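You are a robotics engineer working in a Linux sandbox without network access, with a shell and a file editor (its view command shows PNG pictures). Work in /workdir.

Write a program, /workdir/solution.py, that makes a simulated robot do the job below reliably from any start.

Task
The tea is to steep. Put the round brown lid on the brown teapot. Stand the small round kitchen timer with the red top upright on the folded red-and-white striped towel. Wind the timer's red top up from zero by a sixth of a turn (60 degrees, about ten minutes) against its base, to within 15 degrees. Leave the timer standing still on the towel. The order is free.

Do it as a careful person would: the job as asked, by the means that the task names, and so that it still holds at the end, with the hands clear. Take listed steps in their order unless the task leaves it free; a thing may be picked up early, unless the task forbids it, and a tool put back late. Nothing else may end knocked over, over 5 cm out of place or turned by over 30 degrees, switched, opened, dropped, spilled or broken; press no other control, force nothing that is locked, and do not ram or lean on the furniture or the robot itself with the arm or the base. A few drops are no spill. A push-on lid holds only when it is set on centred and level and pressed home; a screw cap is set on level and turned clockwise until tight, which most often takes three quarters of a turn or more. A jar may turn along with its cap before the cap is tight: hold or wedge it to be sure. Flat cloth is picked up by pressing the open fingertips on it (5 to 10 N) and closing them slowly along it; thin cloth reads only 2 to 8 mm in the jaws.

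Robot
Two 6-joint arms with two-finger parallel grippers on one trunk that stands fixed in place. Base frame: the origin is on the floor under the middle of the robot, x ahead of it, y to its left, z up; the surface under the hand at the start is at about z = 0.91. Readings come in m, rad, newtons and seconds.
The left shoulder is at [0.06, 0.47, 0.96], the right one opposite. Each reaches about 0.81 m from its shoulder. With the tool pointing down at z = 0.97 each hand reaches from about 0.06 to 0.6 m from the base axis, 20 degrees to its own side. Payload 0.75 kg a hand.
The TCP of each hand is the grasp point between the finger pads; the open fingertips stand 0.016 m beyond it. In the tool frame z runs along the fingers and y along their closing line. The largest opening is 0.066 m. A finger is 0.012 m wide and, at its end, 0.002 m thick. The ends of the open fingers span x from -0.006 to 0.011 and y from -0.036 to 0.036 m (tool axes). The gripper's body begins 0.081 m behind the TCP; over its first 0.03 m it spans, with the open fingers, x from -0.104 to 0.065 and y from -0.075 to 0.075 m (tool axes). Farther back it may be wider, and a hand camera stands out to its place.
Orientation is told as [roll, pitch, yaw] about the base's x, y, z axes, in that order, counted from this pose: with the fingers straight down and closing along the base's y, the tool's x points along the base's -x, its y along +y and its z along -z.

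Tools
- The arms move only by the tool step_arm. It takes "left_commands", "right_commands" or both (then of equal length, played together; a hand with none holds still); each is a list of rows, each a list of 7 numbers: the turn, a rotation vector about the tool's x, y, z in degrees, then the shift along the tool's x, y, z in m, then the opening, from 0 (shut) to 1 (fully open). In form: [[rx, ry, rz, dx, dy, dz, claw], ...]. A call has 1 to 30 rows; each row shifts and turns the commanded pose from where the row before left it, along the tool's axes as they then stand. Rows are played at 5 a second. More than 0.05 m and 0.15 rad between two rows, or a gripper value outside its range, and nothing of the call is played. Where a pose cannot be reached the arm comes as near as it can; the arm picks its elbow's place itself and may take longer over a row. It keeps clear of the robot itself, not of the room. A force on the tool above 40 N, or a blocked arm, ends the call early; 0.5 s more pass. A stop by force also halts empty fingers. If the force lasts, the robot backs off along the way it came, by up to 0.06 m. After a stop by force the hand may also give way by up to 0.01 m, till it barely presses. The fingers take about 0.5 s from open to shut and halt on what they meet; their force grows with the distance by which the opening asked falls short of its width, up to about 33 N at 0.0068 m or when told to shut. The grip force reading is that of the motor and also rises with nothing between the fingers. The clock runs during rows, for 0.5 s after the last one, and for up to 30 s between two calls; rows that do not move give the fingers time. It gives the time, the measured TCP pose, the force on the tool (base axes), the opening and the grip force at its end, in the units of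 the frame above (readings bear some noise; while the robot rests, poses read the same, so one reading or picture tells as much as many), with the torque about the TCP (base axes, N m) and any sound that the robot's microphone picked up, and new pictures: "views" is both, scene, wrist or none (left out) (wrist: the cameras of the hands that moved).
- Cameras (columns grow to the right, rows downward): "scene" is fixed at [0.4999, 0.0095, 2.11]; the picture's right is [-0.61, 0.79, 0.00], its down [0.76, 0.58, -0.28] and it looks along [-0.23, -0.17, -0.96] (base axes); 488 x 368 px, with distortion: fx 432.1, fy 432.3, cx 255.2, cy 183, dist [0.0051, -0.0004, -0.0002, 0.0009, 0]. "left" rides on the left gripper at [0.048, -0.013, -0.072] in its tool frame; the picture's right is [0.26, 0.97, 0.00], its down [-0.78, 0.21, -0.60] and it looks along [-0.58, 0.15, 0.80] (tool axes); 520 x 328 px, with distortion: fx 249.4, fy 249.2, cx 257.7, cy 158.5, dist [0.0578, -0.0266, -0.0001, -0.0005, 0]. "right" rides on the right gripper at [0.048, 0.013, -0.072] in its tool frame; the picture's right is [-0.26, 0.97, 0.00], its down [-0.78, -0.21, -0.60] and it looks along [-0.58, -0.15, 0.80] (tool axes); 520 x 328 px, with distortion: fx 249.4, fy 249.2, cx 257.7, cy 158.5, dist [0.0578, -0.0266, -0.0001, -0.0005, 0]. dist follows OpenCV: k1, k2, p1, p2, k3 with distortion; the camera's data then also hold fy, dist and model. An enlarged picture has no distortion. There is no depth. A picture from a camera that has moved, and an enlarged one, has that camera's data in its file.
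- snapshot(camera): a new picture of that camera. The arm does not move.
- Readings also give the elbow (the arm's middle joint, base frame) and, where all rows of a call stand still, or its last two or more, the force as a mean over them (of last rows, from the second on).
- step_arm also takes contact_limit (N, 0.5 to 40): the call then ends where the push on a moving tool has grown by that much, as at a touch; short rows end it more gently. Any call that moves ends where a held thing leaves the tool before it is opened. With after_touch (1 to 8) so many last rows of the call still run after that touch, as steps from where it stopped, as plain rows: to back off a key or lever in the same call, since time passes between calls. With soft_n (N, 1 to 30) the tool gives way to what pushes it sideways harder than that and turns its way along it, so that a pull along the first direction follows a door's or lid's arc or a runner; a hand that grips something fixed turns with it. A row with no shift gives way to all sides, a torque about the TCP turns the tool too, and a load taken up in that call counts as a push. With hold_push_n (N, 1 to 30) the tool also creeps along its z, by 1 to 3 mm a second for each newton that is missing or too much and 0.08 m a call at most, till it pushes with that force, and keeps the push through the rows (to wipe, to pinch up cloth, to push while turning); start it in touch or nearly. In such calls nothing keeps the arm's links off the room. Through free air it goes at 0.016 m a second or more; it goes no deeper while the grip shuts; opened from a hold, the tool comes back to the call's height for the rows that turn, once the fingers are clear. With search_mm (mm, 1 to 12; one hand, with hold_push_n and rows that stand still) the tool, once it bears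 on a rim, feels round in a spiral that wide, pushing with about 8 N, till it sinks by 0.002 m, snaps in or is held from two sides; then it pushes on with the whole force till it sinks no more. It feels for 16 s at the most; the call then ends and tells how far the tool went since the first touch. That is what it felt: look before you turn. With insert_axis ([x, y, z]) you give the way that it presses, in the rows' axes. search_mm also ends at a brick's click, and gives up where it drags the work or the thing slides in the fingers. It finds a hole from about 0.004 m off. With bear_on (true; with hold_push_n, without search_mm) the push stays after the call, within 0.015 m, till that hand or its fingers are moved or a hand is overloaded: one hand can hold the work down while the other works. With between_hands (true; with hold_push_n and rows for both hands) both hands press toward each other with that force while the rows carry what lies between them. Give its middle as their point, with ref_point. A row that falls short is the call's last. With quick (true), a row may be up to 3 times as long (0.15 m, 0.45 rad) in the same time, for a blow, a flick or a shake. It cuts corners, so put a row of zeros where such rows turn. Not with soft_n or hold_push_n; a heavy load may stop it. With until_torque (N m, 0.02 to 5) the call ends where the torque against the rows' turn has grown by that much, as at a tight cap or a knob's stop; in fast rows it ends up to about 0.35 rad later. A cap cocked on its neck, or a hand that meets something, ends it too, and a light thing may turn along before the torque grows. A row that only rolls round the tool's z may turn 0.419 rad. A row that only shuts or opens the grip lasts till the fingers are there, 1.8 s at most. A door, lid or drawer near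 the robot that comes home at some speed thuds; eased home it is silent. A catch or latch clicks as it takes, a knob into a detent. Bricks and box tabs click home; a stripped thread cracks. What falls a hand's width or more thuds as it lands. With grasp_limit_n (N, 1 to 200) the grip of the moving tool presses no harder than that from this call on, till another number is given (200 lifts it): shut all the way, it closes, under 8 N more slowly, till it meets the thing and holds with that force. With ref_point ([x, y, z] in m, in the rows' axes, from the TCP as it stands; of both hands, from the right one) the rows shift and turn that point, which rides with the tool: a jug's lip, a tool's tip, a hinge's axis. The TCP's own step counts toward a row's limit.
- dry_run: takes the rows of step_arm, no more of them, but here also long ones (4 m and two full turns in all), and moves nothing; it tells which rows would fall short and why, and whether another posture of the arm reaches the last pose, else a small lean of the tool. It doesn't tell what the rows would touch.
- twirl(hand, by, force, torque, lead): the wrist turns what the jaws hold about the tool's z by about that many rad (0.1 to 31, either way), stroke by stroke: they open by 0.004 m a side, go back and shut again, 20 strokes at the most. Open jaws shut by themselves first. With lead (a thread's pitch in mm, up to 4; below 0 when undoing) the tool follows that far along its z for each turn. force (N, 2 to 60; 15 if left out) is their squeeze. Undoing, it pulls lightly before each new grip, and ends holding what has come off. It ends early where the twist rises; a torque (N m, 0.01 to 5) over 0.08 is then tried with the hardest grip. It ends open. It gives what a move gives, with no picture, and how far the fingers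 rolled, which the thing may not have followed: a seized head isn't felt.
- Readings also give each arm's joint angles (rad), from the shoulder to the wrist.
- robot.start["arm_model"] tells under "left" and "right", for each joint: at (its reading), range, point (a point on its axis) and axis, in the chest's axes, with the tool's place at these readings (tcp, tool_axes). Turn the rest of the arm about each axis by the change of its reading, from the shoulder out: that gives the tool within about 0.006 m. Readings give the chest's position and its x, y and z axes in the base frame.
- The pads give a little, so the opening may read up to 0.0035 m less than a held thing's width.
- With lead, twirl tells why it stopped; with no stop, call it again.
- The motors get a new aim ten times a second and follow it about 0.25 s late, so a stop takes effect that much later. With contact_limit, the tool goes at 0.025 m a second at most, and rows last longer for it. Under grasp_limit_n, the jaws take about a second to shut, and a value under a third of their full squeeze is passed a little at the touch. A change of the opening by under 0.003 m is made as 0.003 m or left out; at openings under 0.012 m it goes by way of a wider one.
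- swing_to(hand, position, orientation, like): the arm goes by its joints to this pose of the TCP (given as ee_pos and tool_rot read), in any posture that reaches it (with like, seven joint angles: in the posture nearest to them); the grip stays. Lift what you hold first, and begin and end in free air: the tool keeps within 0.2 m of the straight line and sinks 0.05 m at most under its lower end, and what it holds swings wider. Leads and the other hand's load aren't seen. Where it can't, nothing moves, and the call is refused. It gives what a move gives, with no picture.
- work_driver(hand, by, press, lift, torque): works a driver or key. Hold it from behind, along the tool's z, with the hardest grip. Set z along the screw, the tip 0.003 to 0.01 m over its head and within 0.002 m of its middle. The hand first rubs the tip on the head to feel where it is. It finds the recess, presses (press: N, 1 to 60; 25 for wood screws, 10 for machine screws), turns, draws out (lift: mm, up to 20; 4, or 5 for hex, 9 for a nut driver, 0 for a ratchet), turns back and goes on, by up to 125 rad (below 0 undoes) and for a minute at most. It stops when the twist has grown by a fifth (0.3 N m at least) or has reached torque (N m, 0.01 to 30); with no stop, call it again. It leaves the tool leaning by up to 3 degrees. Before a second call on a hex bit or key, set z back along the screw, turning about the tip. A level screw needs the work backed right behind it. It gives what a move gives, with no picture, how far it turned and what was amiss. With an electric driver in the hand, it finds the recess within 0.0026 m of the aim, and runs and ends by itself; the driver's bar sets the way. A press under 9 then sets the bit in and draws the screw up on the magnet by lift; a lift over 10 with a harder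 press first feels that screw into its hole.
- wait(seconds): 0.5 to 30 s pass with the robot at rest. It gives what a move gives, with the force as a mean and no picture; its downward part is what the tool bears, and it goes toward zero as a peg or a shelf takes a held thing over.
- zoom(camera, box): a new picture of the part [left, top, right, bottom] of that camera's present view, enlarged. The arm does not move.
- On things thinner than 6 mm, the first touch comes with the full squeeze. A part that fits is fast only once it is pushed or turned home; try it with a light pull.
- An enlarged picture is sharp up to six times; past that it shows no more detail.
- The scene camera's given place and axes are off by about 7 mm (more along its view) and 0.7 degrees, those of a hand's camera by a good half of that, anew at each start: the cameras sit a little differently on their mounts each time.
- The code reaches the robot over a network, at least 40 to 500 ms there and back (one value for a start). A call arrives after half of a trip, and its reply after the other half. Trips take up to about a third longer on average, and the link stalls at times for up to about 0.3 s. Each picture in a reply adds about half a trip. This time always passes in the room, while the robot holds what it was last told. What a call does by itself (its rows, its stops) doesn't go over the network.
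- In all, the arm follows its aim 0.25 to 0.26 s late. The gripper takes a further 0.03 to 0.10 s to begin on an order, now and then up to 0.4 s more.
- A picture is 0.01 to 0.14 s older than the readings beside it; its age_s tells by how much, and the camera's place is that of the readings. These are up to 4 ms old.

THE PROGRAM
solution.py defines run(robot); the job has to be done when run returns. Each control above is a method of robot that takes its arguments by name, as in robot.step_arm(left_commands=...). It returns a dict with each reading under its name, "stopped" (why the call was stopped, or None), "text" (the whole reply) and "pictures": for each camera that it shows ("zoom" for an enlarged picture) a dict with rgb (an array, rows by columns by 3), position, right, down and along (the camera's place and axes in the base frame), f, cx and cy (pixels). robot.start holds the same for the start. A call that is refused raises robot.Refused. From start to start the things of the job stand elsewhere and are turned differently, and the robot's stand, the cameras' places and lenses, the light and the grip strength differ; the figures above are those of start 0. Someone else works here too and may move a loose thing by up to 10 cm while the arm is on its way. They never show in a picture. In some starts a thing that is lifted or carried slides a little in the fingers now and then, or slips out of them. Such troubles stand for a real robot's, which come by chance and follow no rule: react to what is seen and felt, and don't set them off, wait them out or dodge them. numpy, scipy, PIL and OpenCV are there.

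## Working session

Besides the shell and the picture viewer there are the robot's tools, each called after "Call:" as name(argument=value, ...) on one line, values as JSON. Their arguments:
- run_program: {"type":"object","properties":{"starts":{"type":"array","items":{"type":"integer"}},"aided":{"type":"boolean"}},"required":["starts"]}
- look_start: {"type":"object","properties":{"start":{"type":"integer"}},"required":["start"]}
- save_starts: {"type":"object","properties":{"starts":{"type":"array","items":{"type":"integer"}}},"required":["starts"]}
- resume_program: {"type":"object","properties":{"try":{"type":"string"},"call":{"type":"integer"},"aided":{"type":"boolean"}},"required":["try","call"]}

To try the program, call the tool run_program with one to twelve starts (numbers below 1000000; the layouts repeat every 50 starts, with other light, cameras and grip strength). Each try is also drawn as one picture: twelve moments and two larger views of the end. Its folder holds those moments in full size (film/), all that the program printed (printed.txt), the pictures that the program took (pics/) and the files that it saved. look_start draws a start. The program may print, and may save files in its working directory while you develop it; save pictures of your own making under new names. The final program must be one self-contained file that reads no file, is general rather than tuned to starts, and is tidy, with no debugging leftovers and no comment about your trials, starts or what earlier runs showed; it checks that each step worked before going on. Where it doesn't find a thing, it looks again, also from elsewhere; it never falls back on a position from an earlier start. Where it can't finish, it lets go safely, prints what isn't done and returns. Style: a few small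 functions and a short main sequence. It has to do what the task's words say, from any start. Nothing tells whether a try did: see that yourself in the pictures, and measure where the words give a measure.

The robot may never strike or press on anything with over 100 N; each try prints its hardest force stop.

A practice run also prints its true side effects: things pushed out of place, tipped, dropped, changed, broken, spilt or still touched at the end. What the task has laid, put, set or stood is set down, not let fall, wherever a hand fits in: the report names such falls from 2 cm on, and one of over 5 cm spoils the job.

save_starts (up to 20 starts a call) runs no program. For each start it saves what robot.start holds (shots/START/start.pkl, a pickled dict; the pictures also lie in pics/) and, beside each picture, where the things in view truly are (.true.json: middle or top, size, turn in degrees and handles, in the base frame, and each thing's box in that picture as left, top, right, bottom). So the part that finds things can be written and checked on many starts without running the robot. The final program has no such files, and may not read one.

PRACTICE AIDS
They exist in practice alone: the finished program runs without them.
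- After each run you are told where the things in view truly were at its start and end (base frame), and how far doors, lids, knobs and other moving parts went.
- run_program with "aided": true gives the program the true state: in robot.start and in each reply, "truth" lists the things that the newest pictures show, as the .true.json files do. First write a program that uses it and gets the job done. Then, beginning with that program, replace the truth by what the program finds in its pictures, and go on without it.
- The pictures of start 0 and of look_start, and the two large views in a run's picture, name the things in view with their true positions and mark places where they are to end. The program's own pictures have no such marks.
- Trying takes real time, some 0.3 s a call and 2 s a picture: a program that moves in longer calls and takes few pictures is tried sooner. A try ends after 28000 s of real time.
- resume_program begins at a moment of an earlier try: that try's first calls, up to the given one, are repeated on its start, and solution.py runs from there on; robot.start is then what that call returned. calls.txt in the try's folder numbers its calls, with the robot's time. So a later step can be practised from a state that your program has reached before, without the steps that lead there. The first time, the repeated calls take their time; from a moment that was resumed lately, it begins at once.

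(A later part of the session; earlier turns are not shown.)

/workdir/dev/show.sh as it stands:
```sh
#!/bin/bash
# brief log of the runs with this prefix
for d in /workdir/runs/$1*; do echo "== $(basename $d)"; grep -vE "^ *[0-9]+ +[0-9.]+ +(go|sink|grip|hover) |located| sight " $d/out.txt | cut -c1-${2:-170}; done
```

```bash
cd /workdir && dev/show.sh 015_start7 220; ls runs/015_start7 runs/015_start7/pics | head -120
```

```text
== 015_start7
  7  10.7 FAILED the lid is not where it was
 30  43.5 has_moved False 0.09 teapot:[0.67, -0.294, 0.969] yaw90.0 tilt0 
 31  46.5 STOPPED step_arm stopped in row 5 (right hand): the held thing left the tool; the commanded pose is now the measured one
 31  46.5 FAILED stopped in row 5 (right hand): the held thing left the tool; the commanded pose is now the measured one
 53  79.6 has_moved False 0.09 teapot:[0.67, -0.294, 0.969] yaw90.0 tilt0 
 54  82.9 STOPPED step_arm stopped in row 7 (right hand): the held thing left the tool; the commanded pose is now the measured one
 54  82.9 FAILED stopped in row 7 (right hand): the held thing left the tool; the commanded pose is now the measured one
 78 117.8 has_moved False 0.0 teapot:[0.67, -0.294, 0.969] yaw90.0 tilt0 
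 79 121.2 STOPPED step_arm stopped in row 7 (right hand): the held thing left the tool; the commanded pose is now the measured one
 79 121.2 FAILED stopped in row 7 (right hand): the held thing left the tool; the commanded pose is now the measured one
102 155.3 has_moved False 0.0 teapot:[0.67, -0.294, 0.969] yaw90.0 tilt0 
103 158.4 STOPPED step_arm stopped in row 6 (right hand): the held thing left the tool; the commanded pose is now the measured one
103 158.4 FAILED stopped in row 6 (right hand): the held thing left the tool; the commanded pose is now the measured one
128 198.4 scale [None, None] share 0.8375 kitchen timer:[0.41, 0.094, 0.927] yaw-8.0 tilt0 dial:69.5
131 204.3 scale [np.float64(-96.3), np.float64(68.8)] share 0.8375 kitchen timer:[0.41, 0.094, 0.927] yaw-8.0 tilt0 dial:68.9
134 207.8 scale [np.float64(-96.6), np.float64(68.5)] share 0.8125 kitchen timer:[0.41, 0.094, 0.927] yaw-8.0 tilt0 dial:68.6
137 212.5 on_towel False kitchen timer:[0.41, 0.094, 0.927] yaw-8.0 tilt0 dial:68.1 folded tea towel:[0.468, -0.093, 0.918] yaw-81.0 tilt0
139 217.7 towel [ 0.468 -0.098  0.927] folded tea towel:[0.468, -0.093, 0.918] yaw-81.0 tilt0
153 237.3 has_moved False 0.36 folded tea towel:[0.468, -0.093, 0.918] yaw-81.0 tilt0 
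155 242.3 STOPPED step_arm stopped in row 7 (right hand): the held thing left the tool; the commanded pose is now the measured one
155 242.3 FAILED stopped in row 7 (right hand): the held thing left the tool; the commanded pose is now the measured one
160 249.8 on_towel False kitchen timer:[0.437, 0.013, 0.927] yaw-21.0 tilt0 dial:64.6 folded tea towel:[0.469, -0.094, 0.918] yaw-81.0 tilt0
162 255.2 towel [ 0.468 -0.095  0.927] folded tea towel:[0.469, -0.094, 0.918] yaw-81.0 tilt0
176 274.1 has_moved False 0.45 folded tea towel:[0.469, -0.094, 0.918] yaw-81.0 tilt0 
179 279.0 held timer share 0.75 0.7875 change [-0.4  0.3 -0. ] [-0.9  0.6  0.2] foot [16.7  0.1 46.7]
180 279.0 has_moved False 0.36 folded tea towel:[0.469, -0.094, 0.918] yaw-81.0 tilt0 
185 284.5 has_moved False 0.18 folded tea towel:[0.469, -0.094, 0.918] yaw-81.0 tilt0 
190 292.3 on_towel True kitchen timer:[0.463, -0.097, 0.944] yaw-30.0 tilt0 dial:61.3 folded tea towel:[0.469, -0.094, 0.918] yaw-81.0 tilt0
190 292.3 END kitchen timer:[0.463, -0.097, 0.944] yaw-30.0 tilt0 dial:61.3 folded tea towel:[0.469, -0.094, 0.918] yaw-81.0 tilt0 
runs/015_start7:
calls.txt
film
film.png
log.pkl
out.txt
pics
printed.txt
solution.py

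runs/015_start7/pics:
000_left.json
000_left.png
000_right.json
000_right.png
000_scene.json
000_scene.png
003_scene.json
003_scene.png
005_right.json
005_right.png
008_right.json
008_right.png
012_scene.json
012_scene.png
014_right.json
014_right.png
017_right.json
017_right.png
019_right.json
019_right.png
022_right.json
022_right.png
025_right.json
025_right.png
037_scene.json
037_scene.png
044_scene.json
044_scene.png
046_right.json
046_right.png
049_right.json
049_right.png
051_right.json
051_right.png
054_right.json
054_right.png
058_right.json
058_right.png
065_scene.json
065_scene.png
072_scene.json
072_scene.png
074_right.json
074_right.png
077_right.json
077_right.png
079_right.json
079_right.png
082_right.json
082_right.png
085_right.json
085_right.png
095_scene.json
095_scene.png
102_scene.json
102_scene.png
104_right.json
104_right.png
106_right.json
106_right.png
109_right.json
109_right.png
111_right.json
111_right.png
115_right.json
115_right.png
123_scene.json
123_scene.png
130_scene.json
130_scene.png
131_scene.json
131_scene.png
133_left.json
133_left.png
135_left.json
135_left.png
138_left.json
138_left.png
152_zoom.json
152_zoom.png
156_zoom.json
156_zoom.png
159_zoom.json
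159_zoom.png
163_scene.json
163_scene.png
165_right.json
165_right.png
167_right.json
167_right.png
169_right.json
169_right.png
173_right.json
173_right.png
181_scene.json
181_scene.png
188_scene.json
188_scene.png
190_right.json
190_right.png
192_right.json
192_right.png
194_right.json
194_right.png
198_right.json
198_right.png
205_scene.json
205_scene.png
208_right.json
```

View /workdir/runs/015_start7/film.png

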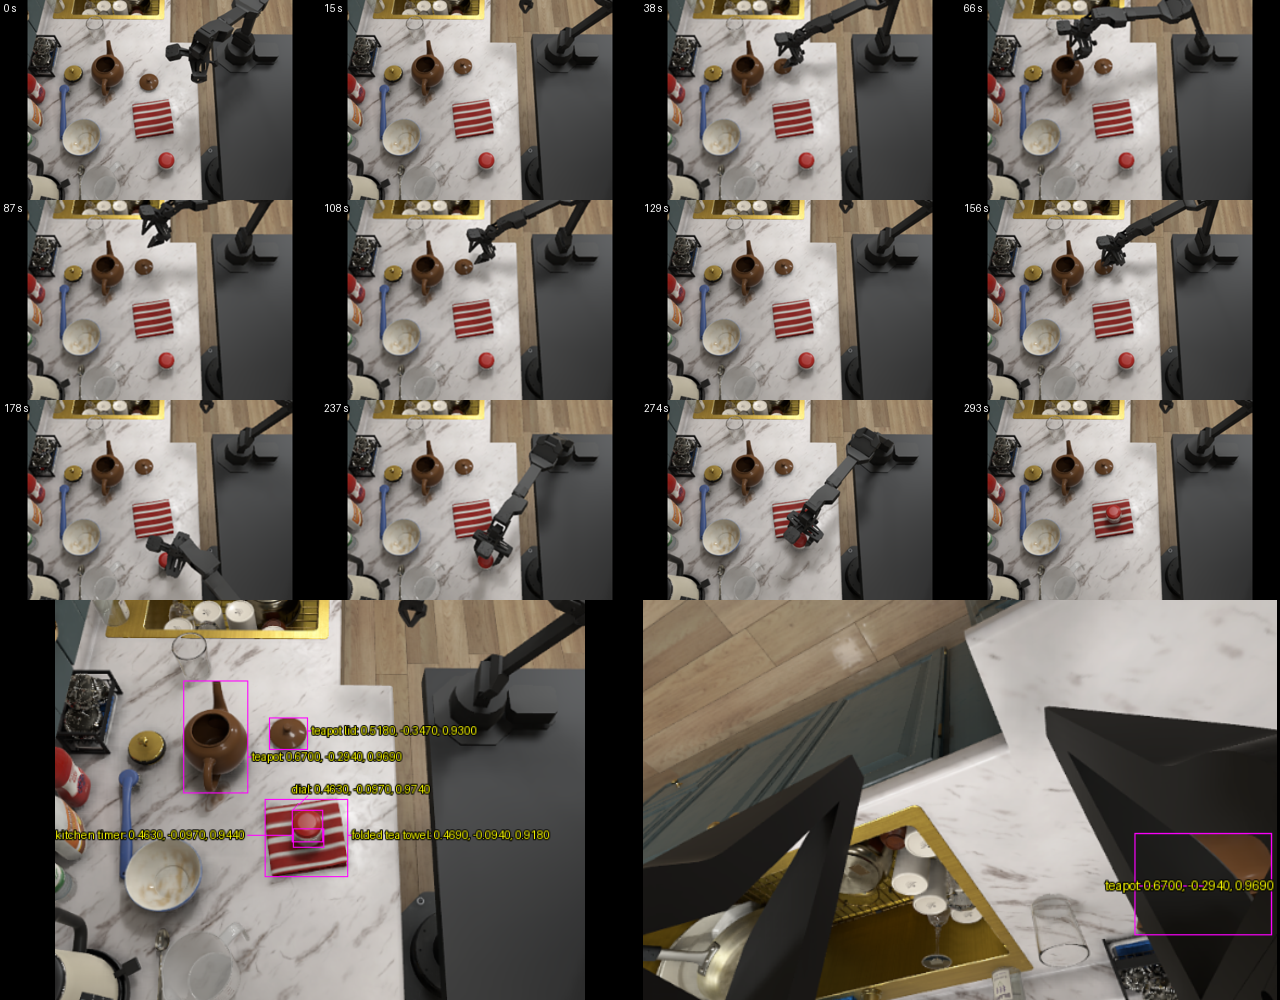

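```bash
cd /workdir && sed -n 1,125p runs/015_start7/out.txt | cut -c1-230
```

```text
  3   3.2 located lid [ 0.4845 -0.2821  0.91  ]
  3   3.2 located teapot [ 0.663  -0.3059  0.91  ]
  4   6.7   go r [0.405 -0.317 1.080 0.100 0.000 0.000] miss [-0.4 -0.0 1.6] [-0.2 -0.4 0.0] lag [6 4 -19 -0 -4 -2] q [0.41 -0.01 1.51 0.00 1.53 -0.00] F [-14 -6 -9] gap 0.066
  5   7.7 sight r lid [1.] raw [ 0.4865 -0.2733  0.9045] -> [ 0.4898 -0.2648  0.91  ] [-0.  0.] offs [-0.  -0.3 -0.2  1.  -0.7  0.1] teapot lid:[0.492, -0.267, 0.93] yaw84.0 tilt0
  6   9.6   go r [0.416 -0.292 1.001 0.500 0.300 0.000] miss [-0.7 1.1 0.4] [-0.1 0.7 -0.1] lag [4 -32 10 -4 -21 9] q [0.46 -0.14 2.01 -0.01 0.80 0.29] F [15 7 3] gap 0.066
  7  10.7 FAILED the lid is not where it was
  8  12.9   go r [0.399 -0.300 1.145 0.500 0.300 0.000] miss [-2.8 2.9 -0.4] [-0.3 0.5 -0.1] lag [-1 7 -22 -2 -1 2] q [0.47 -0.23 1.63 -0.01 1.28 0.30] F [-10 -4 -12] gap 0.066
 10  14.7 located lid [ 0.5152 -0.3643  0.91  ]
 10  14.7 located teapot [ 0.6631 -0.3063  0.91  ]
 11  17.9   go r [0.431 -0.384 1.080 0.100 0.000 0.000] miss [0.5 -1.7 -0.6] [-0.1 -0.3 -0.2] lag [10 1 -23 -0 2 6] q [0.22 0.01 1.51 -0.01 1.54 -0.01] F [-15 -4 -8] gap 0.066
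 12  19.0 sight r lid [1.] raw [ 0.5218 -0.3457  0.9111] -> [ 0.5209 -0.3451  0.9105] [-0.2  0. ] offs [ 0.  -0.2 -0.2  1.1 -0.7 -0.1] teapot lid:[0.523, -0.35, 0.93] yaw81.0 tilt0
 13  21.1   go r [0.444 -0.358 1.001 0.500 0.300 0.000] miss [-0.2 0.7 -0.8] [-0.0 0.3 -0.1] lag [3 -33 4 0 -10 6] q [0.28 -0.13 2.01 -0.02 0.79 0.30] F [16 4 2] gap 0.066
 14  22.1 sight r lid [0.95] raw [ 0.5245 -0.3481  0.9082] -> [ 0.5276 -0.3497  0.909 ] [0.2 0. ] offs [ 0.  -0.1 -0.3  0.7 -1.2  2.2] teapot lid:[0.523, -0.35, 0.93] yaw81.0 tilt0
 15  24.8   go r [0.592 -0.326 1.112 0.440 0.000 0.000] miss [-2.2 -1.8 0.1] [-0.1 0.0 0.4] lag [1 6 -34 -2 11 -4] q [0.26 0.42 0.88 -0.01 1.43 -0.04] F [-24 -6 -14] gap 0.066
 16  25.8 sight r teapot [0.79] raw [ 0.6712 -0.2927  0.91  ] -> [ 0.6741 -0.2901  0.91  ] [0.6 0.8] offs [ 0.   0.  -0.3  0.7 -1.5  2.6] teapot:[0.67, -0.294, 0.969] yaw90.0 tilt0
 17  27.3   go r [0.630 -0.303 1.102 0.585 0.000 0.000] miss [-1.0 0.5 1.8] [-0.3 0.2 -0.2] lag [5 -6 -8 -3 -19 2] q [0.28 0.49 0.84 -0.01 1.26 -0.05] F [-25 -7 -11] gap 0.066
 18  28.3 sight r teapot [0.91] raw [ 0.6723 -0.288   0.9107] -> [ 0.6741 -0.2882  0.9104] [ 0.4 -0.1] offs [ 0.   0.1 -0.4  0.8 -1.6  2. ] teapot:[0.67, -0.294, 0.969] yaw90.0 tilt0
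 19  30.4   go r [0.528 -0.350 1.109 0.400 0.000 0.126] miss [0.5 0.5 -0.4] [-0.0 0.3 0.1] lag [-5 -44 10 4 -1 -6] q [0.23 0.17 1.24 0.04 1.37 -0.18] F [21 5 8] gap 0.066
 20  32.2   go r [0.481 -0.367 0.981 0.690 0.000 0.126] miss [1.1 -1.3 1.1] [0.3 0.5 -0.1] lag [-4 -35 16 26 -22 -23] q [0.19 -0.07 2.08 0.22 0.50 -0.38] F [16 4 0] gap 0.066
 21  33.3 sight r lid [0.9] raw [ 0.53   -0.347   0.9101] -> [ 0.53   -0.3469  0.9101] [-0.2  0. ] offs [ 0.   0.1 -0.3  0.9 -1.7  1.8] teapot lid:[0.523, -0.35, 0.93] yaw81.0 tilt0
 22  34.8   go r [0.528 -0.348 0.992 0.690 0.000 0.126] miss [-1.5 -1.7 0.7] [-0.0 0.2 0.0] lag [9 3 -19 -6 -2 8] q [0.21 0.06 1.89 0.20 0.56 -0.36] F [-15 -4 -3] gap 0.066
 23  36.2   sink r [0.527 -0.349 0.974 0.690 0.000 0.126] miss [-1.7 -1.0 -0.0] [0.2 0.1 -0.0] lag [5 5 -5 9 -1 -8] q [0.21 0.08 1.93 0.21 0.50 -0.37] F [3 0 8] gap 0.066
 24  37.3   sink r [0.526 -0.347 0.971 0.690 0.000 0.126] miss [-1.5 1.6 -3.0] [-0.1 0.2 0.1] lag [4 2 -7 -1 -8 3] q [0.21 0.09 1.93 0.23 0.50 -0.39] F [-3 -1 5] gap 0.066
 25  38.4   sink r [0.528 -0.349 0.970 0.690 0.000 0.126] miss [-0.4 -0.9 -4.6] [-0.0 0.2 -0.1] lag [-3 -1 -7 5 -10 -4] q [0.21 0.09 1.93 0.23 0.49 -0.39] F [-6 -1 4] gap 0.066
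 26  39.4   sink r [0.530 -0.347 0.966 0.690 0.000 0.126] miss [1.9 0.7 3.8] [0.1 -0.6 0.2] lag [3 3 -3 -1 -6 -1] q [0.21 0.10 1.94 0.24 0.46 -0.40] F [3 0 8] gap 0.066
 27  40.4   sink r [0.527 -0.348 0.962 0.690 0.000 0.126] miss [-0.6 0.1 -0.7] [0.2 0.4 0.0] lag [-5 2 -1 15 0 -18] q [0.21 0.10 1.94 0.23 0.47 -0.39] F [1 -1 4] gap 0.066
 28  41.7   sink r [0.529 -0.348 0.953 0.690 0.000 0.126] miss [0.6 -0.5 0.4] [-0.1 0.2 -0.3] lag [-1 -0 3 2 -13 -0] q [0.21 0.12 1.95 0.26 0.44 -0.43] F [4 2 8] gap 0.066
 29  43.5   grip r [0.529 -0.348 0.953 0.690 0.000 0.126] miss [0.4 -0.7 -1.0] [0.1 0.1 -0.1] lag [-1 -2 1 6 -6 -6] q [0.21 0.12 1.95 0.26 0.43 -0.42] F [1 0 8] gap 0.0189
 30  43.5 has_moved False 0.09 teapot:[0.67, -0.294, 0.969] yaw90.0 tilt0 
 31  46.5 STOPPED step_arm stopped in row 5 (right hand): the held thing left the tool; the commanded pose is now the measured one
 31  46.5 FAILED stopped in row 5 (right hand): the held thing left the tool; the commanded pose is now the measured one
 33  50.4   go r [0.505 -0.358 1.074 0.689 0.000 0.126] miss [-0.9 -1.1 6.1] [0.2 -0.9 -0.2] lag [-2 -20 -19 -4 11 7] q [0.20 -0.09 1.77 0.14 0.80 -0.28] F [-0 1 -11] gap 0.066
 34  51.8   go r [0.482 -0.367 1.141 0.689 0.000 0.126] miss [-4.0 -2.4 4.9] [0.4 -1.1 0.1] lag [2 -9 -32 -2 17 5] q [0.18 -0.19 1.66 0.12 1.01 -0.25] F [0 -0 -10] gap 0.066
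 36  53.9 located lid [ 0.5132 -0.3641  0.91  ]
 36  53.9 located teapot [ 0.6629 -0.3058  0.91  ]
 37  57.0   go r [0.429 -0.384 1.080 0.100 0.000 0.000] miss [-0.1 0.8 1.3] [-0.2 -0.1 -0.1] lag [3 0 -15 0 -8 -1] q [0.23 -0.00 1.51 -0.01 1.57 -0.04] F [-15 -4 -8] gap 0.066
 38  58.0 sight r lid [1.] raw [ 0.5257 -0.3465  0.9107] -> [ 0.5251 -0.3471  0.9106] [-0.3 -0.3] offs [ 0.   0.1 -0.3  0.8 -1.6  1.9] teapot lid:[0.521, -0.349, 0.93] yaw81.0 tilt0
 39  60.0   go r [0.448 -0.360 1.001 0.500 0.300 0.000] miss [0.4 0.5 -0.8] [0.1 0.4 -0.0] lag [3 -36 8 3 -13 3] q [0.28 -0.12 2.00 -0.01 0.81 0.27] F [16 3 3] gap 0.066
 40  61.0 sight r lid [0.95] raw [ 0.5268 -0.3476  0.9094] -> [ 0.527  -0.348   0.9095] [-0.3 -0.1] offs [ 0.   0.1 -0.3  0.7 -1.6  2. ] teapot lid:[0.521, -0.349, 0.93] yaw81.0 tilt0
 41  63.6   go r [0.592 -0.325 1.112 0.440 0.000 0.000] miss [-0.8 -0.4 -0.9] [-0.1 0.0 0.4] lag [-2 1 -29 0 12 -8] q [0.26 0.42 0.88 -0.01 1.44 -0.03] F [-24 -6 -13] gap 0.066
 42  64.7 sight r teapot [0.85] raw [ 0.6727 -0.2889  0.9102] -> [ 0.6741 -0.288   0.9101] [0.5 0.3] offs [ 0.   0.1 -0.3  0.7 -1.7  2.1] teapot:[0.67, -0.294, 0.969] yaw90.0 tilt0
 43  66.3   go r [0.630 -0.301 1.102 0.590 0.000 0.000] miss [1.2 -0.5 1.0] [-0.2 -0.3 -0.2] lag [6 -7 -13 -1 -3 4] q [0.29 0.48 0.85 -0.01 1.24 -0.04] F [-8 -3 -1] gap 0.066
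 44  67.3 sight r teapot [0.98] raw [ 0.6746 -0.2881  0.9107] -> [ 0.6756 -0.2886  0.9105] [ 0.3 -0.2] offs [ 0.   0.2 -0.4  0.7 -1.8  2.1] teapot:[0.67, -0.294, 0.969] yaw90.0 tilt0
 45  69.5   go r [0.527 -0.348 1.109 0.400 0.000 0.135] miss [-2.9 0.2 -2.2] [-0.1 0.3 0.1] lag [-4 -30 -15 3 11 -4] q [0.23 0.16 1.26 0.05 1.36 -0.20] F [19 5 6] gap 0.066
 46  71.3   go r [0.480 -0.366 0.981 0.700 0.000 0.135] miss [0.5 0.9 -2.1] [-0.2 0.5 -0.1] lag [-6 -38 8 6 -12 -6] q [0.19 -0.07 2.10 0.27 0.48 -0.44] F [17 4 0] gap 0.066
 47  72.3 sight r lid [0.92] raw [ 0.5284 -0.3474  0.9102] -> [ 0.5282 -0.3475  0.9102] [-0.2 -0.1] offs [ 0.   0.2 -0.4  0.7 -1.8  2.1] teapot lid:[0.521, -0.349, 0.93] yaw81.0 tilt0
 48  74.0   go r [0.526 -0.348 0.992 0.700 0.000 0.135] miss [-1.3 0.5 -2.6] [0.1 -0.0 -0.2] lag [2 1 -29 -4 17 7] q [0.21 0.05 1.91 0.23 0.53 -0.39] F [-15 -5 -4] gap 0.066
 49  75.2   sink r [0.525 -0.349 0.973 0.700 0.000 0.135] miss [-1.0 -0.7 -1.9] [0.3 0.4 0.1] lag [-4 -1 -1 12 -4 -14] q [0.21 0.08 1.94 0.24 0.49 -0.40] F [3 0 8] gap 0.066
 50  76.5   sink r [0.526 -0.347 0.963 0.700 0.000 0.135] miss [0.6 1.6 0.9] [0.1 0.1 0.2] lag [2 -2 2 7 -7 -10] q [0.21 0.09 1.95 0.27 0.46 -0.43] F [3 0 8] gap 0.066
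 51  77.7   sink r [0.526 -0.348 0.952 0.700 0.000 0.135] miss [-0.5 0.6 -0.1] [0.0 0.1 -0.1] lag [-5 0 -2 -1 -4 -2] q [0.21 0.11 1.97 0.30 0.42 -0.47] F [3 2 7] gap 0.066
 52  79.6   grip r [0.526 -0.348 0.952 0.700 0.000 0.135] miss [0.2 -1.6 -0.9] [0.3 0.2 -0.1] lag [-3 -2 -2 6 -2 -7] q [0.21 0.11 1.97 0.29 0.42 -0.47] F [-4 -1 4] gap 0.0189
 53  79.6 has_moved False 0.09 teapot:[0.67, -0.294, 0.969] yaw90.0 tilt0 
 54  82.9 STOPPED step_arm stopped in row 7 (right hand): the held thing left the tool; the commanded pose is now the measured one
 54  82.9 FAILED stopped in row 7 (right hand): the held thing left the tool; the commanded pose is now the measured one
 56  86.8   go r [0.502 -0.358 1.103 0.698 0.000 0.135] miss [-1.2 0.1 7.8] [0.2 -0.9 -0.3] lag [-4 -20 -12 -2 3 6] q [0.20 -0.12 1.70 0.14 0.89 -0.29] F [0 0 -10] gap 0.0657
 57  88.0   go r [0.478 -0.368 1.141 0.698 0.000 0.135] miss [-2.1 -0.1 8.7] [0.2 -0.9 -0.1] lag [-4 -18 -8 -0 -0 1] q [0.18 -0.20 1.65 0.13 1.02 -0.27] F [1 2 -10] gap 0.0657
 59  90.1 located lid [ 0.5105 -0.3605  0.91  ]
 59  90.1 located teapot [ 0.6632 -0.3066  0.91  ]
 60  93.2   go r [0.426 -0.381 1.080 0.100 0.000 0.000] miss [0.5 5.2 1.7] [-0.2 -0.2 -0.1] lag [-9 -1 -13 1 -8 -14] q [0.25 -0.01 1.51 -0.01 1.57 -0.03] F [-14 -5 -7] gap 0.0657
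 61  94.3 sight r lid [1.] raw [ 0.5244 -0.3452  0.9095] -> [ 0.5239 -0.3451  0.9096] [-0.4  0. ] offs [ 0.   0.2 -0.4  0.7 -1.7  2. ] teapot lid:[0.519, -0.347, 0.93] yaw75.0 tilt0
 62  96.2   go r [0.447 -0.358 1.000 0.500 0.300 0.000] miss [-0.6 3.4 -1.8] [0.0 0.4 0.3] lag [-6 -34 3 6 -10 -12] q [0.29 -0.13 2.01 -0.02 0.80 0.28] F [15 3 3] gap 0.0657
 63  97.3 sight r lid [0.95] raw [ 0.5253 -0.3456  0.9096] -> [ 0.5254 -0.3458  0.9096] [-0.1 -0.1] offs [ 0.   0.2 -0.4  0.7 -1.7  2.1] teapot lid:[0.519, -0.347, 0.93] yaw75.0 tilt0
 64  99.8   go r [0.592 -0.326 1.112 0.440 0.000 0.000] miss [-1.3 0.3 1.2] [-0.2 -0.1 0.2] lag [-4 2 -24 0 7 -6] q [0.26 0.42 0.87 -0.01 1.45 -0.04] F [-24 -6 -14] gap 0.0657
 65 100.9 sight r teapot [0.81] raw [ 0.6738 -0.2893  0.9106] -> [ 0.6749 -0.2887  0.9105] [0.4 0.2] offs [ 0.   0.2 -0.4  0.7 -1.8  2.1] teapot:[0.67, -0.294, 0.969] yaw90.0 tilt0
 66 102.4   go r [0.631 -0.302 1.102 0.590 0.000 0.000] miss [-1.1 1.2 -1.2] [-0.2 0.3 -0.0] lag [3 -3 -23 1 -8 -3] q [0.29 0.48 0.86 -0.01 1.25 -0.04] F [-25 -8 -11] gap 0.0657
 67 103.5 sight r teapot [0.92] raw [ 0.6752 -0.2874  0.9102] -> [ 0.6757 -0.2876  0.9102] [ 0.2 -0.1] offs [ 0.   0.3 -0.4  0.7 -1.8  2.1] teapot:[0.67, -0.294, 0.969] yaw90.0 tilt0
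 68 105.4   go r [0.525 -0.346 1.110 0.400 0.000 0.135] miss [1.1 2.8 -0.4] [-0.1 0.1 -0.0] lag [-10 -44 10 4 2 -8] q [0.24 0.17 1.24 0.05 1.37 -0.20] F [20 5 7] gap 0.0657
 69 107.3   go r [0.479 -0.364 0.981 0.700 0.000 0.135] miss [3.2 0.1 -1.4] [0.1 0.3 -0.4] lag [-6 -44 16 13 -9 -6] q [0.19 -0.07 2.10 0.27 0.48 -0.44] F [16 6 0] gap 0.0657
 70 108.3 sight r lid [0.92] raw [ 0.5266 -0.3442  0.9104] -> [ 0.5263 -0.3443  0.9104] [-0.3 -0.1] offs [ 0.   0.2 -0.4  0.7 -1.8  2. ] teapot lid:[0.519, -0.347, 0.93] yaw75.0 tilt0
 71 110.0   go r [0.524 -0.345 0.993 0.700 0.000 0.135] miss [2.1 0.6 -1.6] [-0.1 0.4 -0.0] lag [3 -11 -8 -1 -1 1] q [0.21 0.06 1.89 0.23 0.55 -0.39] F [-15 -3 -4] gap 0.0657
 72 111.4   sink r [0.525 -0.344 0.974 0.700 0.000 0.135] miss [1.2 0.8 -0.4] [0.2 0.4 -0.1] lag [1 -5 9 11 -10 -10] q [0.22 0.08 1.93 0.24 0.50 -0.40] F [4 0 8] gap 0.0657
 73 112.7   sink r [0.523 -0.347 0.964 0.700 0.000 0.135] miss [-1.5 -1.6 0.9] [-0.1 0.1 -0.0] lag [2 0 5 -4 -11 6] q [0.21 0.08 1.96 0.28 0.46 -0.45] F [3 0 8] gap 0.0657
 74 113.7   sink r [0.524 -0.347 0.962 0.700 0.000 0.135] miss [-1.0 -1.8 -1.2] [-0.1 0.2 -0.0] lag [6 -1 5 -7 -18 10] q [0.21 0.09 1.96 0.28 0.45 -0.45] F [0 -1 6] gap 0.0657
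 75 114.8   sink r [0.524 -0.345 0.961 0.700 0.000 0.135] miss [0.2 -0.0 -1.6] [0.2 -0.1 0.1] lag [6 -1 3 -6 -14 11] q [0.21 0.09 1.97 0.28 0.44 -0.44] F [0 -2 7] gap 0.0657
 76 116.0   sink r [0.525 -0.345 0.954 0.700 0.000 0.135] miss [0.7 0.4 1.3] [0.4 -0.2 0.0] lag [3 0 2 5 -7 -4] q [0.22 0.10 1.98 0.28 0.41 -0.45] F [4 0 8] gap 0.0657
 77 117.8   grip r [0.525 -0.345 0.954 0.700 0.000 0.135] miss [-0.2 0.6 -1.7] [0.4 -0.3 -0.0] lag [1 -2 -2 5 0 -4] q [0.22 0.10 1.98 0.28 0.41 -0.45] F [3 -1 8] gap 0.0186
 78 117.8 has_moved False 0.0 teapot:[0.67, -0.294, 0.969] yaw90.0 tilt0 
 79 121.2 STOPPED step_arm stopped in row 7 (right hand): the held thing left the tool; the commanded pose is now the measured one
 79 121.2 FAILED stopped in row 7 (right hand): the held thing left the tool; the commanded pose is now the measured one
 81 125.1   go r [0.501 -0.354 1.104 0.703 0.000 0.135] miss [-1.7 -1.8 7.4] [0.5 -1.0 -0.1] lag [-2 -17 -18 4 9 0] q [0.20 -0.12 1.71 0.14 0.89 -0.28] F [0 1 -10] gap 0.066
 82 126.3   go r [0.477 -0.364 1.141 0.703 0.000 0.135] miss [-2.9 1.6 5.0] [0.2 -0.9 -0.4] lag [-9 -13 -26 1 14 1] q [0.20 -0.20 1.68 0.13 1.00 -0.27] F [0 1 -10] gap 0.066
 84 128.4 located lid [ 0.5103 -0.3602  0.91  ]
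 84 128.4 located teapot [ 0.6632 -0.3066  0.91  ]
 85 131.6   go r [0.426 -0.381 1.080 0.100 0.000 0.000] miss [-2.7 0.6 1.5] [-0.2 0.0 -0.3] lag [4 8 -23 -0 -10 3] q [0.24 -0.02 1.53 -0.01 1.57 -0.04] F [-14 -4 -8] gap 0.066
 86 132.6 sight r lid [0.99] raw [ 0.5248 -0.3453  0.9101] -> [ 0.5244 -0.3454  0.9101] [-0.3 -0.2] offs [ 0.   0.2 -0.4  0.7 -1.8  2. ] teapot lid:[0.519, -0.347, 0.93] yaw74.0 tilt0
 87 134.6   go r [0.447 -0.358 1.001 0.500 0.300 0.000] miss [-1.5 0.2 2.2] [-0.1 0.2 -0.1] lag [5 -25 6 -2 -17 10] q [0.28 -0.14 2.00 -0.01 0.81 0.26] F [16 4 2] gap 0.066
 88 135.6 sight r lid [0.95] raw [ 0.5261 -0.3454  0.9096] -> [ 0.5258 -0.3455  0.9096] [-0.5 -0.1] offs [ 0.   0.2 -0.4  0.7 -1.8  2.1] teapot lid:[0.519, -0.347, 0.93] yaw74.0 tilt0
 89 138.3   go r [0.592 -0.326 1.112 0.440 0.000 0.000] miss [-1.3 -0.8 1.3] [-0.1 0.2 0.5] lag [-1 -3 -14 0 -3 -9] q [0.26 0.42 0.86 -0.01 1.46 -0.03] F [-25 -7 -15] gap 0.066
 90 139.3 sight r teapot [0.82] raw [ 0.6745 -0.2898  0.9104] -> [ 0.6756 -0.2889  0.9103] [0.4 0.4] offs [ 0.   0.3 -0.4  0.7 -1.8  2.1] teapot:[0.67, -0.294, 0.969] yaw90.0 tilt0
 91 140.9   go r [0.631 -0.302 1.102 0.595 0.000 0.000] miss [-2.4 2.0 6.8] [-0.0 -0.6 -0.3] lag [0 9 -21 5 -7 -2] q [0.29 0.46 0.87 -0.01 1.24 -0.04] F [-8 -4 1] gap 0.066
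 92 141.9 sight r teapot [0.98] raw [ 0.6757 -0.2883  0.9108] -> [ 0.6759 -0.2881  0.9107] [0.  0.1] offs [ 0.   0.3 -0.5  0.7 -1.8  2.1] teapot:[0.67, -0.294, 0.969] yaw90.0 tilt0
 93 144.1   go r [0.526 -0.346 1.109 0.400 0.000 0.135] miss [-2.4 -1.1 -0.4] [-0.1 -0.0 0.1] lag [-1 -29 -11 1 11 -1] q [0.23 0.15 1.26 0.05 1.36 -0.20] F [14 3 4] gap 0.066
 94 145.9   go r [0.479 -0.364 0.981 0.700 0.000 0.135] miss [-1.4 -0.1 -2.3] [-0.1 0.5 -0.0] lag [-4 -32 1 6 -11 -5] q [0.19 -0.08 2.11 0.27 0.48 -0.44] F [16 4 0] gap 0.066
 95 147.0 sight r lid [0.94] raw [ 0.5268 -0.3442  0.9103] -> [ 0.5265 -0.3443  0.9103] [-0.3 -0.2] offs [ 0.   0.3 -0.4  0.7 -1.8  2.1] teapot lid:[0.519, -0.347, 0.93] yaw74.0 tilt0
 96 148.6   go r [0.524 -0.345 0.993 0.700 0.000 0.135] miss [-1.4 0.5 -2.1] [0.0 0.2 0.0] lag [2 0 -25 -1 8 0] q [0.21 0.05 1.91 0.23 0.54 -0.39] F [-14 -4 -4] gap 0.066
 97 149.8   sink r [0.523 -0.343 0.974 0.700 0.000 0.135] miss [-1.0 2.2 -1.0] [0.4 0.2 0.2] lag [-3 1 -3 14 -1 -17] q [0.22 0.07 1.94 0.24 0.49 -0.40] F [2 -0 8] gap 0.066
 98 150.8   sink r [0.524 -0.344 0.972 0.700 0.000 0.135] miss [-0.5 1.7 -2.8] [-0.2 0.1 -0.3] lag [-5 -2 -4 1 -3 -1] q [0.21 0.07 1.94 0.27 0.48 -0.44] F [-3 -0 6] gap 0.066
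 99 152.1   sink r [0.526 -0.345 0.964 0.700 0.000 0.135] miss [1.4 0.1 1.8] [-0.1 0.1 -0.2] lag [-5 -3 5 5 -11 -5] q [0.21 0.09 1.95 0.28 0.46 -0.45] F [3 1 7] gap 0.066
100 153.4   sink r [0.525 -0.346 0.953 0.700 0.000 0.135] miss [0.3 -0.7 0.1] [0.1 -0.0 -0.2] lag [-1 -3 4 1 -7 3] q [0.21 0.10 1.98 0.30 0.42 -0.47] F [4 -1 7] gap 0.066
101 155.3   grip r [0.525 -0.346 0.953 0.700 0.000 0.135] miss [-0.9 0.0 -1.7] [0.3 0.0 -0.1] lag [-3 -3 -2 9 0 -7] q [0.21 0.10 1.98 0.29 0.41 -0.46] F [-6 -2 1] gap 0.0186
102 155.3 has_moved False 0.0 teapot:[0.67, -0.294, 0.969] yaw90.0 tilt0 
103 158.4 STOPPED step_arm stopped in row 6 (right hand): the held thing left the tool; the commanded pose is now the measured one
103 158.4 FAILED stopped in row 6 (right hand): the held thing left the tool; the commanded pose is now the measured one
105 162.3   go r [0.501 -0.356 1.088 0.700 0.000 0.135] miss [-0.9 -1.0 8.8] [0.1 -1.1 -0.2] lag [-0 -18 -13 -8 6 10] q [0.20 -0.12 1.75 0.16 0.84 -0.30] F [-0 0 -11] gap 0.0657
106 163.5   go r [0.477 -0.365 1.141 0.700 0.000 0.135] miss [-3.0 -0.4 6.7] [0.3 -1.3 -0.3] lag [-3 -9 -27 -3 18 7] q [0.19 -0.21 1.68 0.14 1.00 -0.27] F [1 1 -10] gap 0.0657
109 165.6 located timer [0.4019 0.0801 0.91  ]
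110 170.4   go l [0.345 0.145 1.125 0.100 0.000 0.000] miss [0.1 0.1 -2.6] [0.7 0.2 -0.1] lag [10 -2 -28 -9 12 4] q [0.84 0.22 1.07 0.01 1.75 -0.00] F [-12 13 -12] gap 0.066
111 171.4 sight l timer [1.] raw [0.4085 0.0919 0.9145] -> [0.4111 0.0912 0.9101] [ 0.1 -0. ] offs [-0.   0.4  0.3 -0.2 -0.6 -0. ] kitchen timer:[0.408, 0.094, 0.927] yaw-11.0 tilt0 dial:0.0
112 173.6   go l [0.364 0.154 1.046 0.500 0.300 0.000] miss [1.3 1.9 -6.1] [0.6 0.5 -0.4] lag [6 -47 2 -12 -3 7] q [0.80 -0.04 1.75 0.02 0.94 -0.31] F [11 -12 4] gap 0.066
113 174.7 sight l timer [1.] raw [0.4077 0.0925 0.9108] -> [0.4073 0.0928 0.9105] [ 0.4 -0.1] offs [-0.   0.6 -0.  -0.2 -0.1 -0.8] kitchen timer:[0.408, 0.094, 0.927] yaw-11.0 tilt0 dial:0.0
114 178.3   go l [0.382 0.100 1.013 0.200 0.000 0.589] miss [0.2 -1.0 -0.1] [0.4 0.4 -0.0] lag [7 -6 -15 -9 3 7] q [0.90 0.34 1.26 -0.11 1.37 0.66] F [-12 15 -6] gap 0.066
115 179.3 sight l timer [0.95] raw [0.4071 0.0899 0.9081] -> [0.4063 0.0923 0.9092] [0.  0.5] offs [ 0.   0.4 -0.  -0.3  0.3 -1. ] kitchen timer:[0.408, 0.094, 0.927] yaw-11.0 tilt0 dial:0.0
116 180.6   go l [0.408 0.092 1.004 0.200 0.000 0.589] miss [-0.7 2.1 -0.4] [0.1 0.3 -0.2] lag [2 -3 -20 -8 5 6] q [0.87 0.43 1.16 -0.11 1.38 0.66] F [-13 16 -6] gap 0.066
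117 182.1   sink l [0.408 0.092 0.983 0.200 0.000 0.589] miss [0.4 -0.2 -3.0] [0.4 0.4 -0.2] lag [8 -6 -4 -13 4 4] q [0.87 0.44 1.21 -0.11 1.32 0.67] F [3 -2 6] gap 0.066
118 183.3   sink l [0.407 0.092 0.973 0.200 0.000 0.589] miss [-0.3 -0.5 -0.3] [-0.2 0.4 0.1] lag [7 -10 2 -15 -4 7] q [0.87 0.45 1.23 -0.12 1.30 0.67] F [2 -1 6] gap 0.066
119 184.6   sink l [0.410 0.093 0.964 0.200 0.000 0.589] miss [0.5 2.8 0.6] [0.1 0.1 0.2] lag [3 -10 4 -18 -4 12] q [0.87 0.45 1.26 -0.12 1.26 0.67] F [0 -2 6] gap 0.066
120 185.8   sink l [0.408 0.093 0.962 0.200 0.000 0.589] miss [-1.1 1.1 -1.4] [-0.6 0.0 -0.1] lag [6 -10 -1 -10 6 9] q [0.87 0.45 1.27 -0.13 1.26 0.69] F [-1 1 2] gap 0.066
121 187.4   grip l [0.408 0.093 0.962 0.200 0.000 0.589] miss [-0.6 -1.0 -0.1] [-0.7 0.2 -0.2] lag [4 -10 -1 -10 3 6] q [0.88 0.45 1.27 -0.13 1.26 0.69] F [0 1 4] gap 0.0609
122 188.6   go l [0.407 0.094 0.951 0.197 0.000 0.589] miss [2.1 0.5 10.7] [0.2 -1.1 0.4] lag [-2 2 14 8 -9 5] q [0.87 0.44 1.29 -0.13 1.23 0.68] F [7 -8 22] gap 0.0609
123 191.6   go l [0.408 0.092 0.951 0.197 0.000 -0.589] miss [0.4 1.3 10.6] [-0.7 -1.3 -0.7] lag [4 13 -5 -5 7 -8] q [0.78 0.43 1.30 0.13 1.22 -0.64] F [-10 11 6] gap 0.0609
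125 195.5   go l [0.407 0.100 1.020 0.197 0.000 -0.589] miss [-0.4 3.1 -2.1] [0.4 0.1 -0.1] lag [4 -47 -20 -8 5 11] q [0.76 0.41 1.14 0.13 1.43 -0.63] F [-0 -1 -8] gap 0.066
126 197.3   go l [0.357 0.167 1.096 0.000 0.000 0.000] miss [1.0 3.4 0.3] [0.4 -0.1 0.1] lag [7 -43 -12 -10 5 15] q [0.78 0.24 1.12 0.01 1.77 0.01] F [2 -2 -8] gap 0.066
128 198.4 scale [None, None] share 0.8375 kitchen timer:[0.41, 0.094, 0.927] yaw-8.0 tilt0 dial:69.5
129 203.3   go l [0.351 0.012 1.091 0.340 -1.939 0.000] miss [-0.8 -0.1 1.1] [0.0 0.7 0.1] lag [9 4 -29 -11 2 12] q [1.00 0.44 0.86 0.02 1.48 1.95] F [-11 18 -10] gap 0.066
131 204.3 scale [np.float64(-96.3), np.float64(68.8)] share 0.8375 kitchen timer:[0.41, 0.094, 0.927] yaw-8.0 tilt0 dial:68.9
```

```bash
cd /workdir && grep -h "grip [lr]" runs/01[345]*/out.txt | awk '{print $NF}' | sort | uniq -c | sort -k2 -n; grep -H "left the tool" runs/*/out.txt | grep STOPPED | cut -c1-130
```

```text
      2 0.0182
      4 0.0183
      2 0.0184
      5 0.0185
      7 0.0186
      4 0.0187
      2 0.0189
      1 0.0603
      1 0.0604
     19 0.0605
      8 0.0606
      8 0.0607
      7 0.0608
     15 0.0609
      4 0.0612
runs/008_start4/out.txt:STOPPED step_arm stopped in row 4 (right hand): the held thing left the tool; the commanded pose is now th
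runs/013_start7/out.txt: 89 136.9 STOPPED step_arm stopped in row 4 (right hand): the held thing left the tool; the commanded pose
runs/014_start1/out.txt: 79 106.5 STOPPED step_arm stopped in row 6 (right hand): the held thing left the tool; the commanded pose
runs/014_start16/out.txt: 67  90.0 STOPPED step_arm stopped in row 7 (right hand): the held thing left the tool; the commanded pos
runs/015_start0/out.txt: 21  31.3 STOPPED step_arm stopped in row 9 (right hand): the held thing left the tool; the commanded pose
runs/015_start16/out.txt: 21  30.1 STOPPED step_arm stopped in row 10 (right hand): the held thing left the tool; the commanded po
runs/015_start16/out.txt:104 140.6 STOPPED step_arm stopped in row 10 (left hand): the held thing left the tool; the commanded pos
runs/015_start7/out.txt: 31  46.5 STOPPED step_arm stopped in row 5 (right hand): the held thing left the tool; the commanded pose
runs/015_start7/out.txt: 54  82.9 STOPPED step_arm stopped in row 7 (right hand): the held thing left the tool; the commanded pose
runs/015_start7/out.txt: 79 121.2 STOPPED step_arm stopped in row 7 (right hand): the held thing left the tool; the commanded pose
runs/015_start7/out.txt:103 158.4 STOPPED step_arm stopped in row 6 (right hand): the held thing left the tool; the commanded pose
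runs/015_start7/out.txt:155 242.3 STOPPED step_arm stopped in row 7 (right hand): the held thing left the tool; the commanded pose
```

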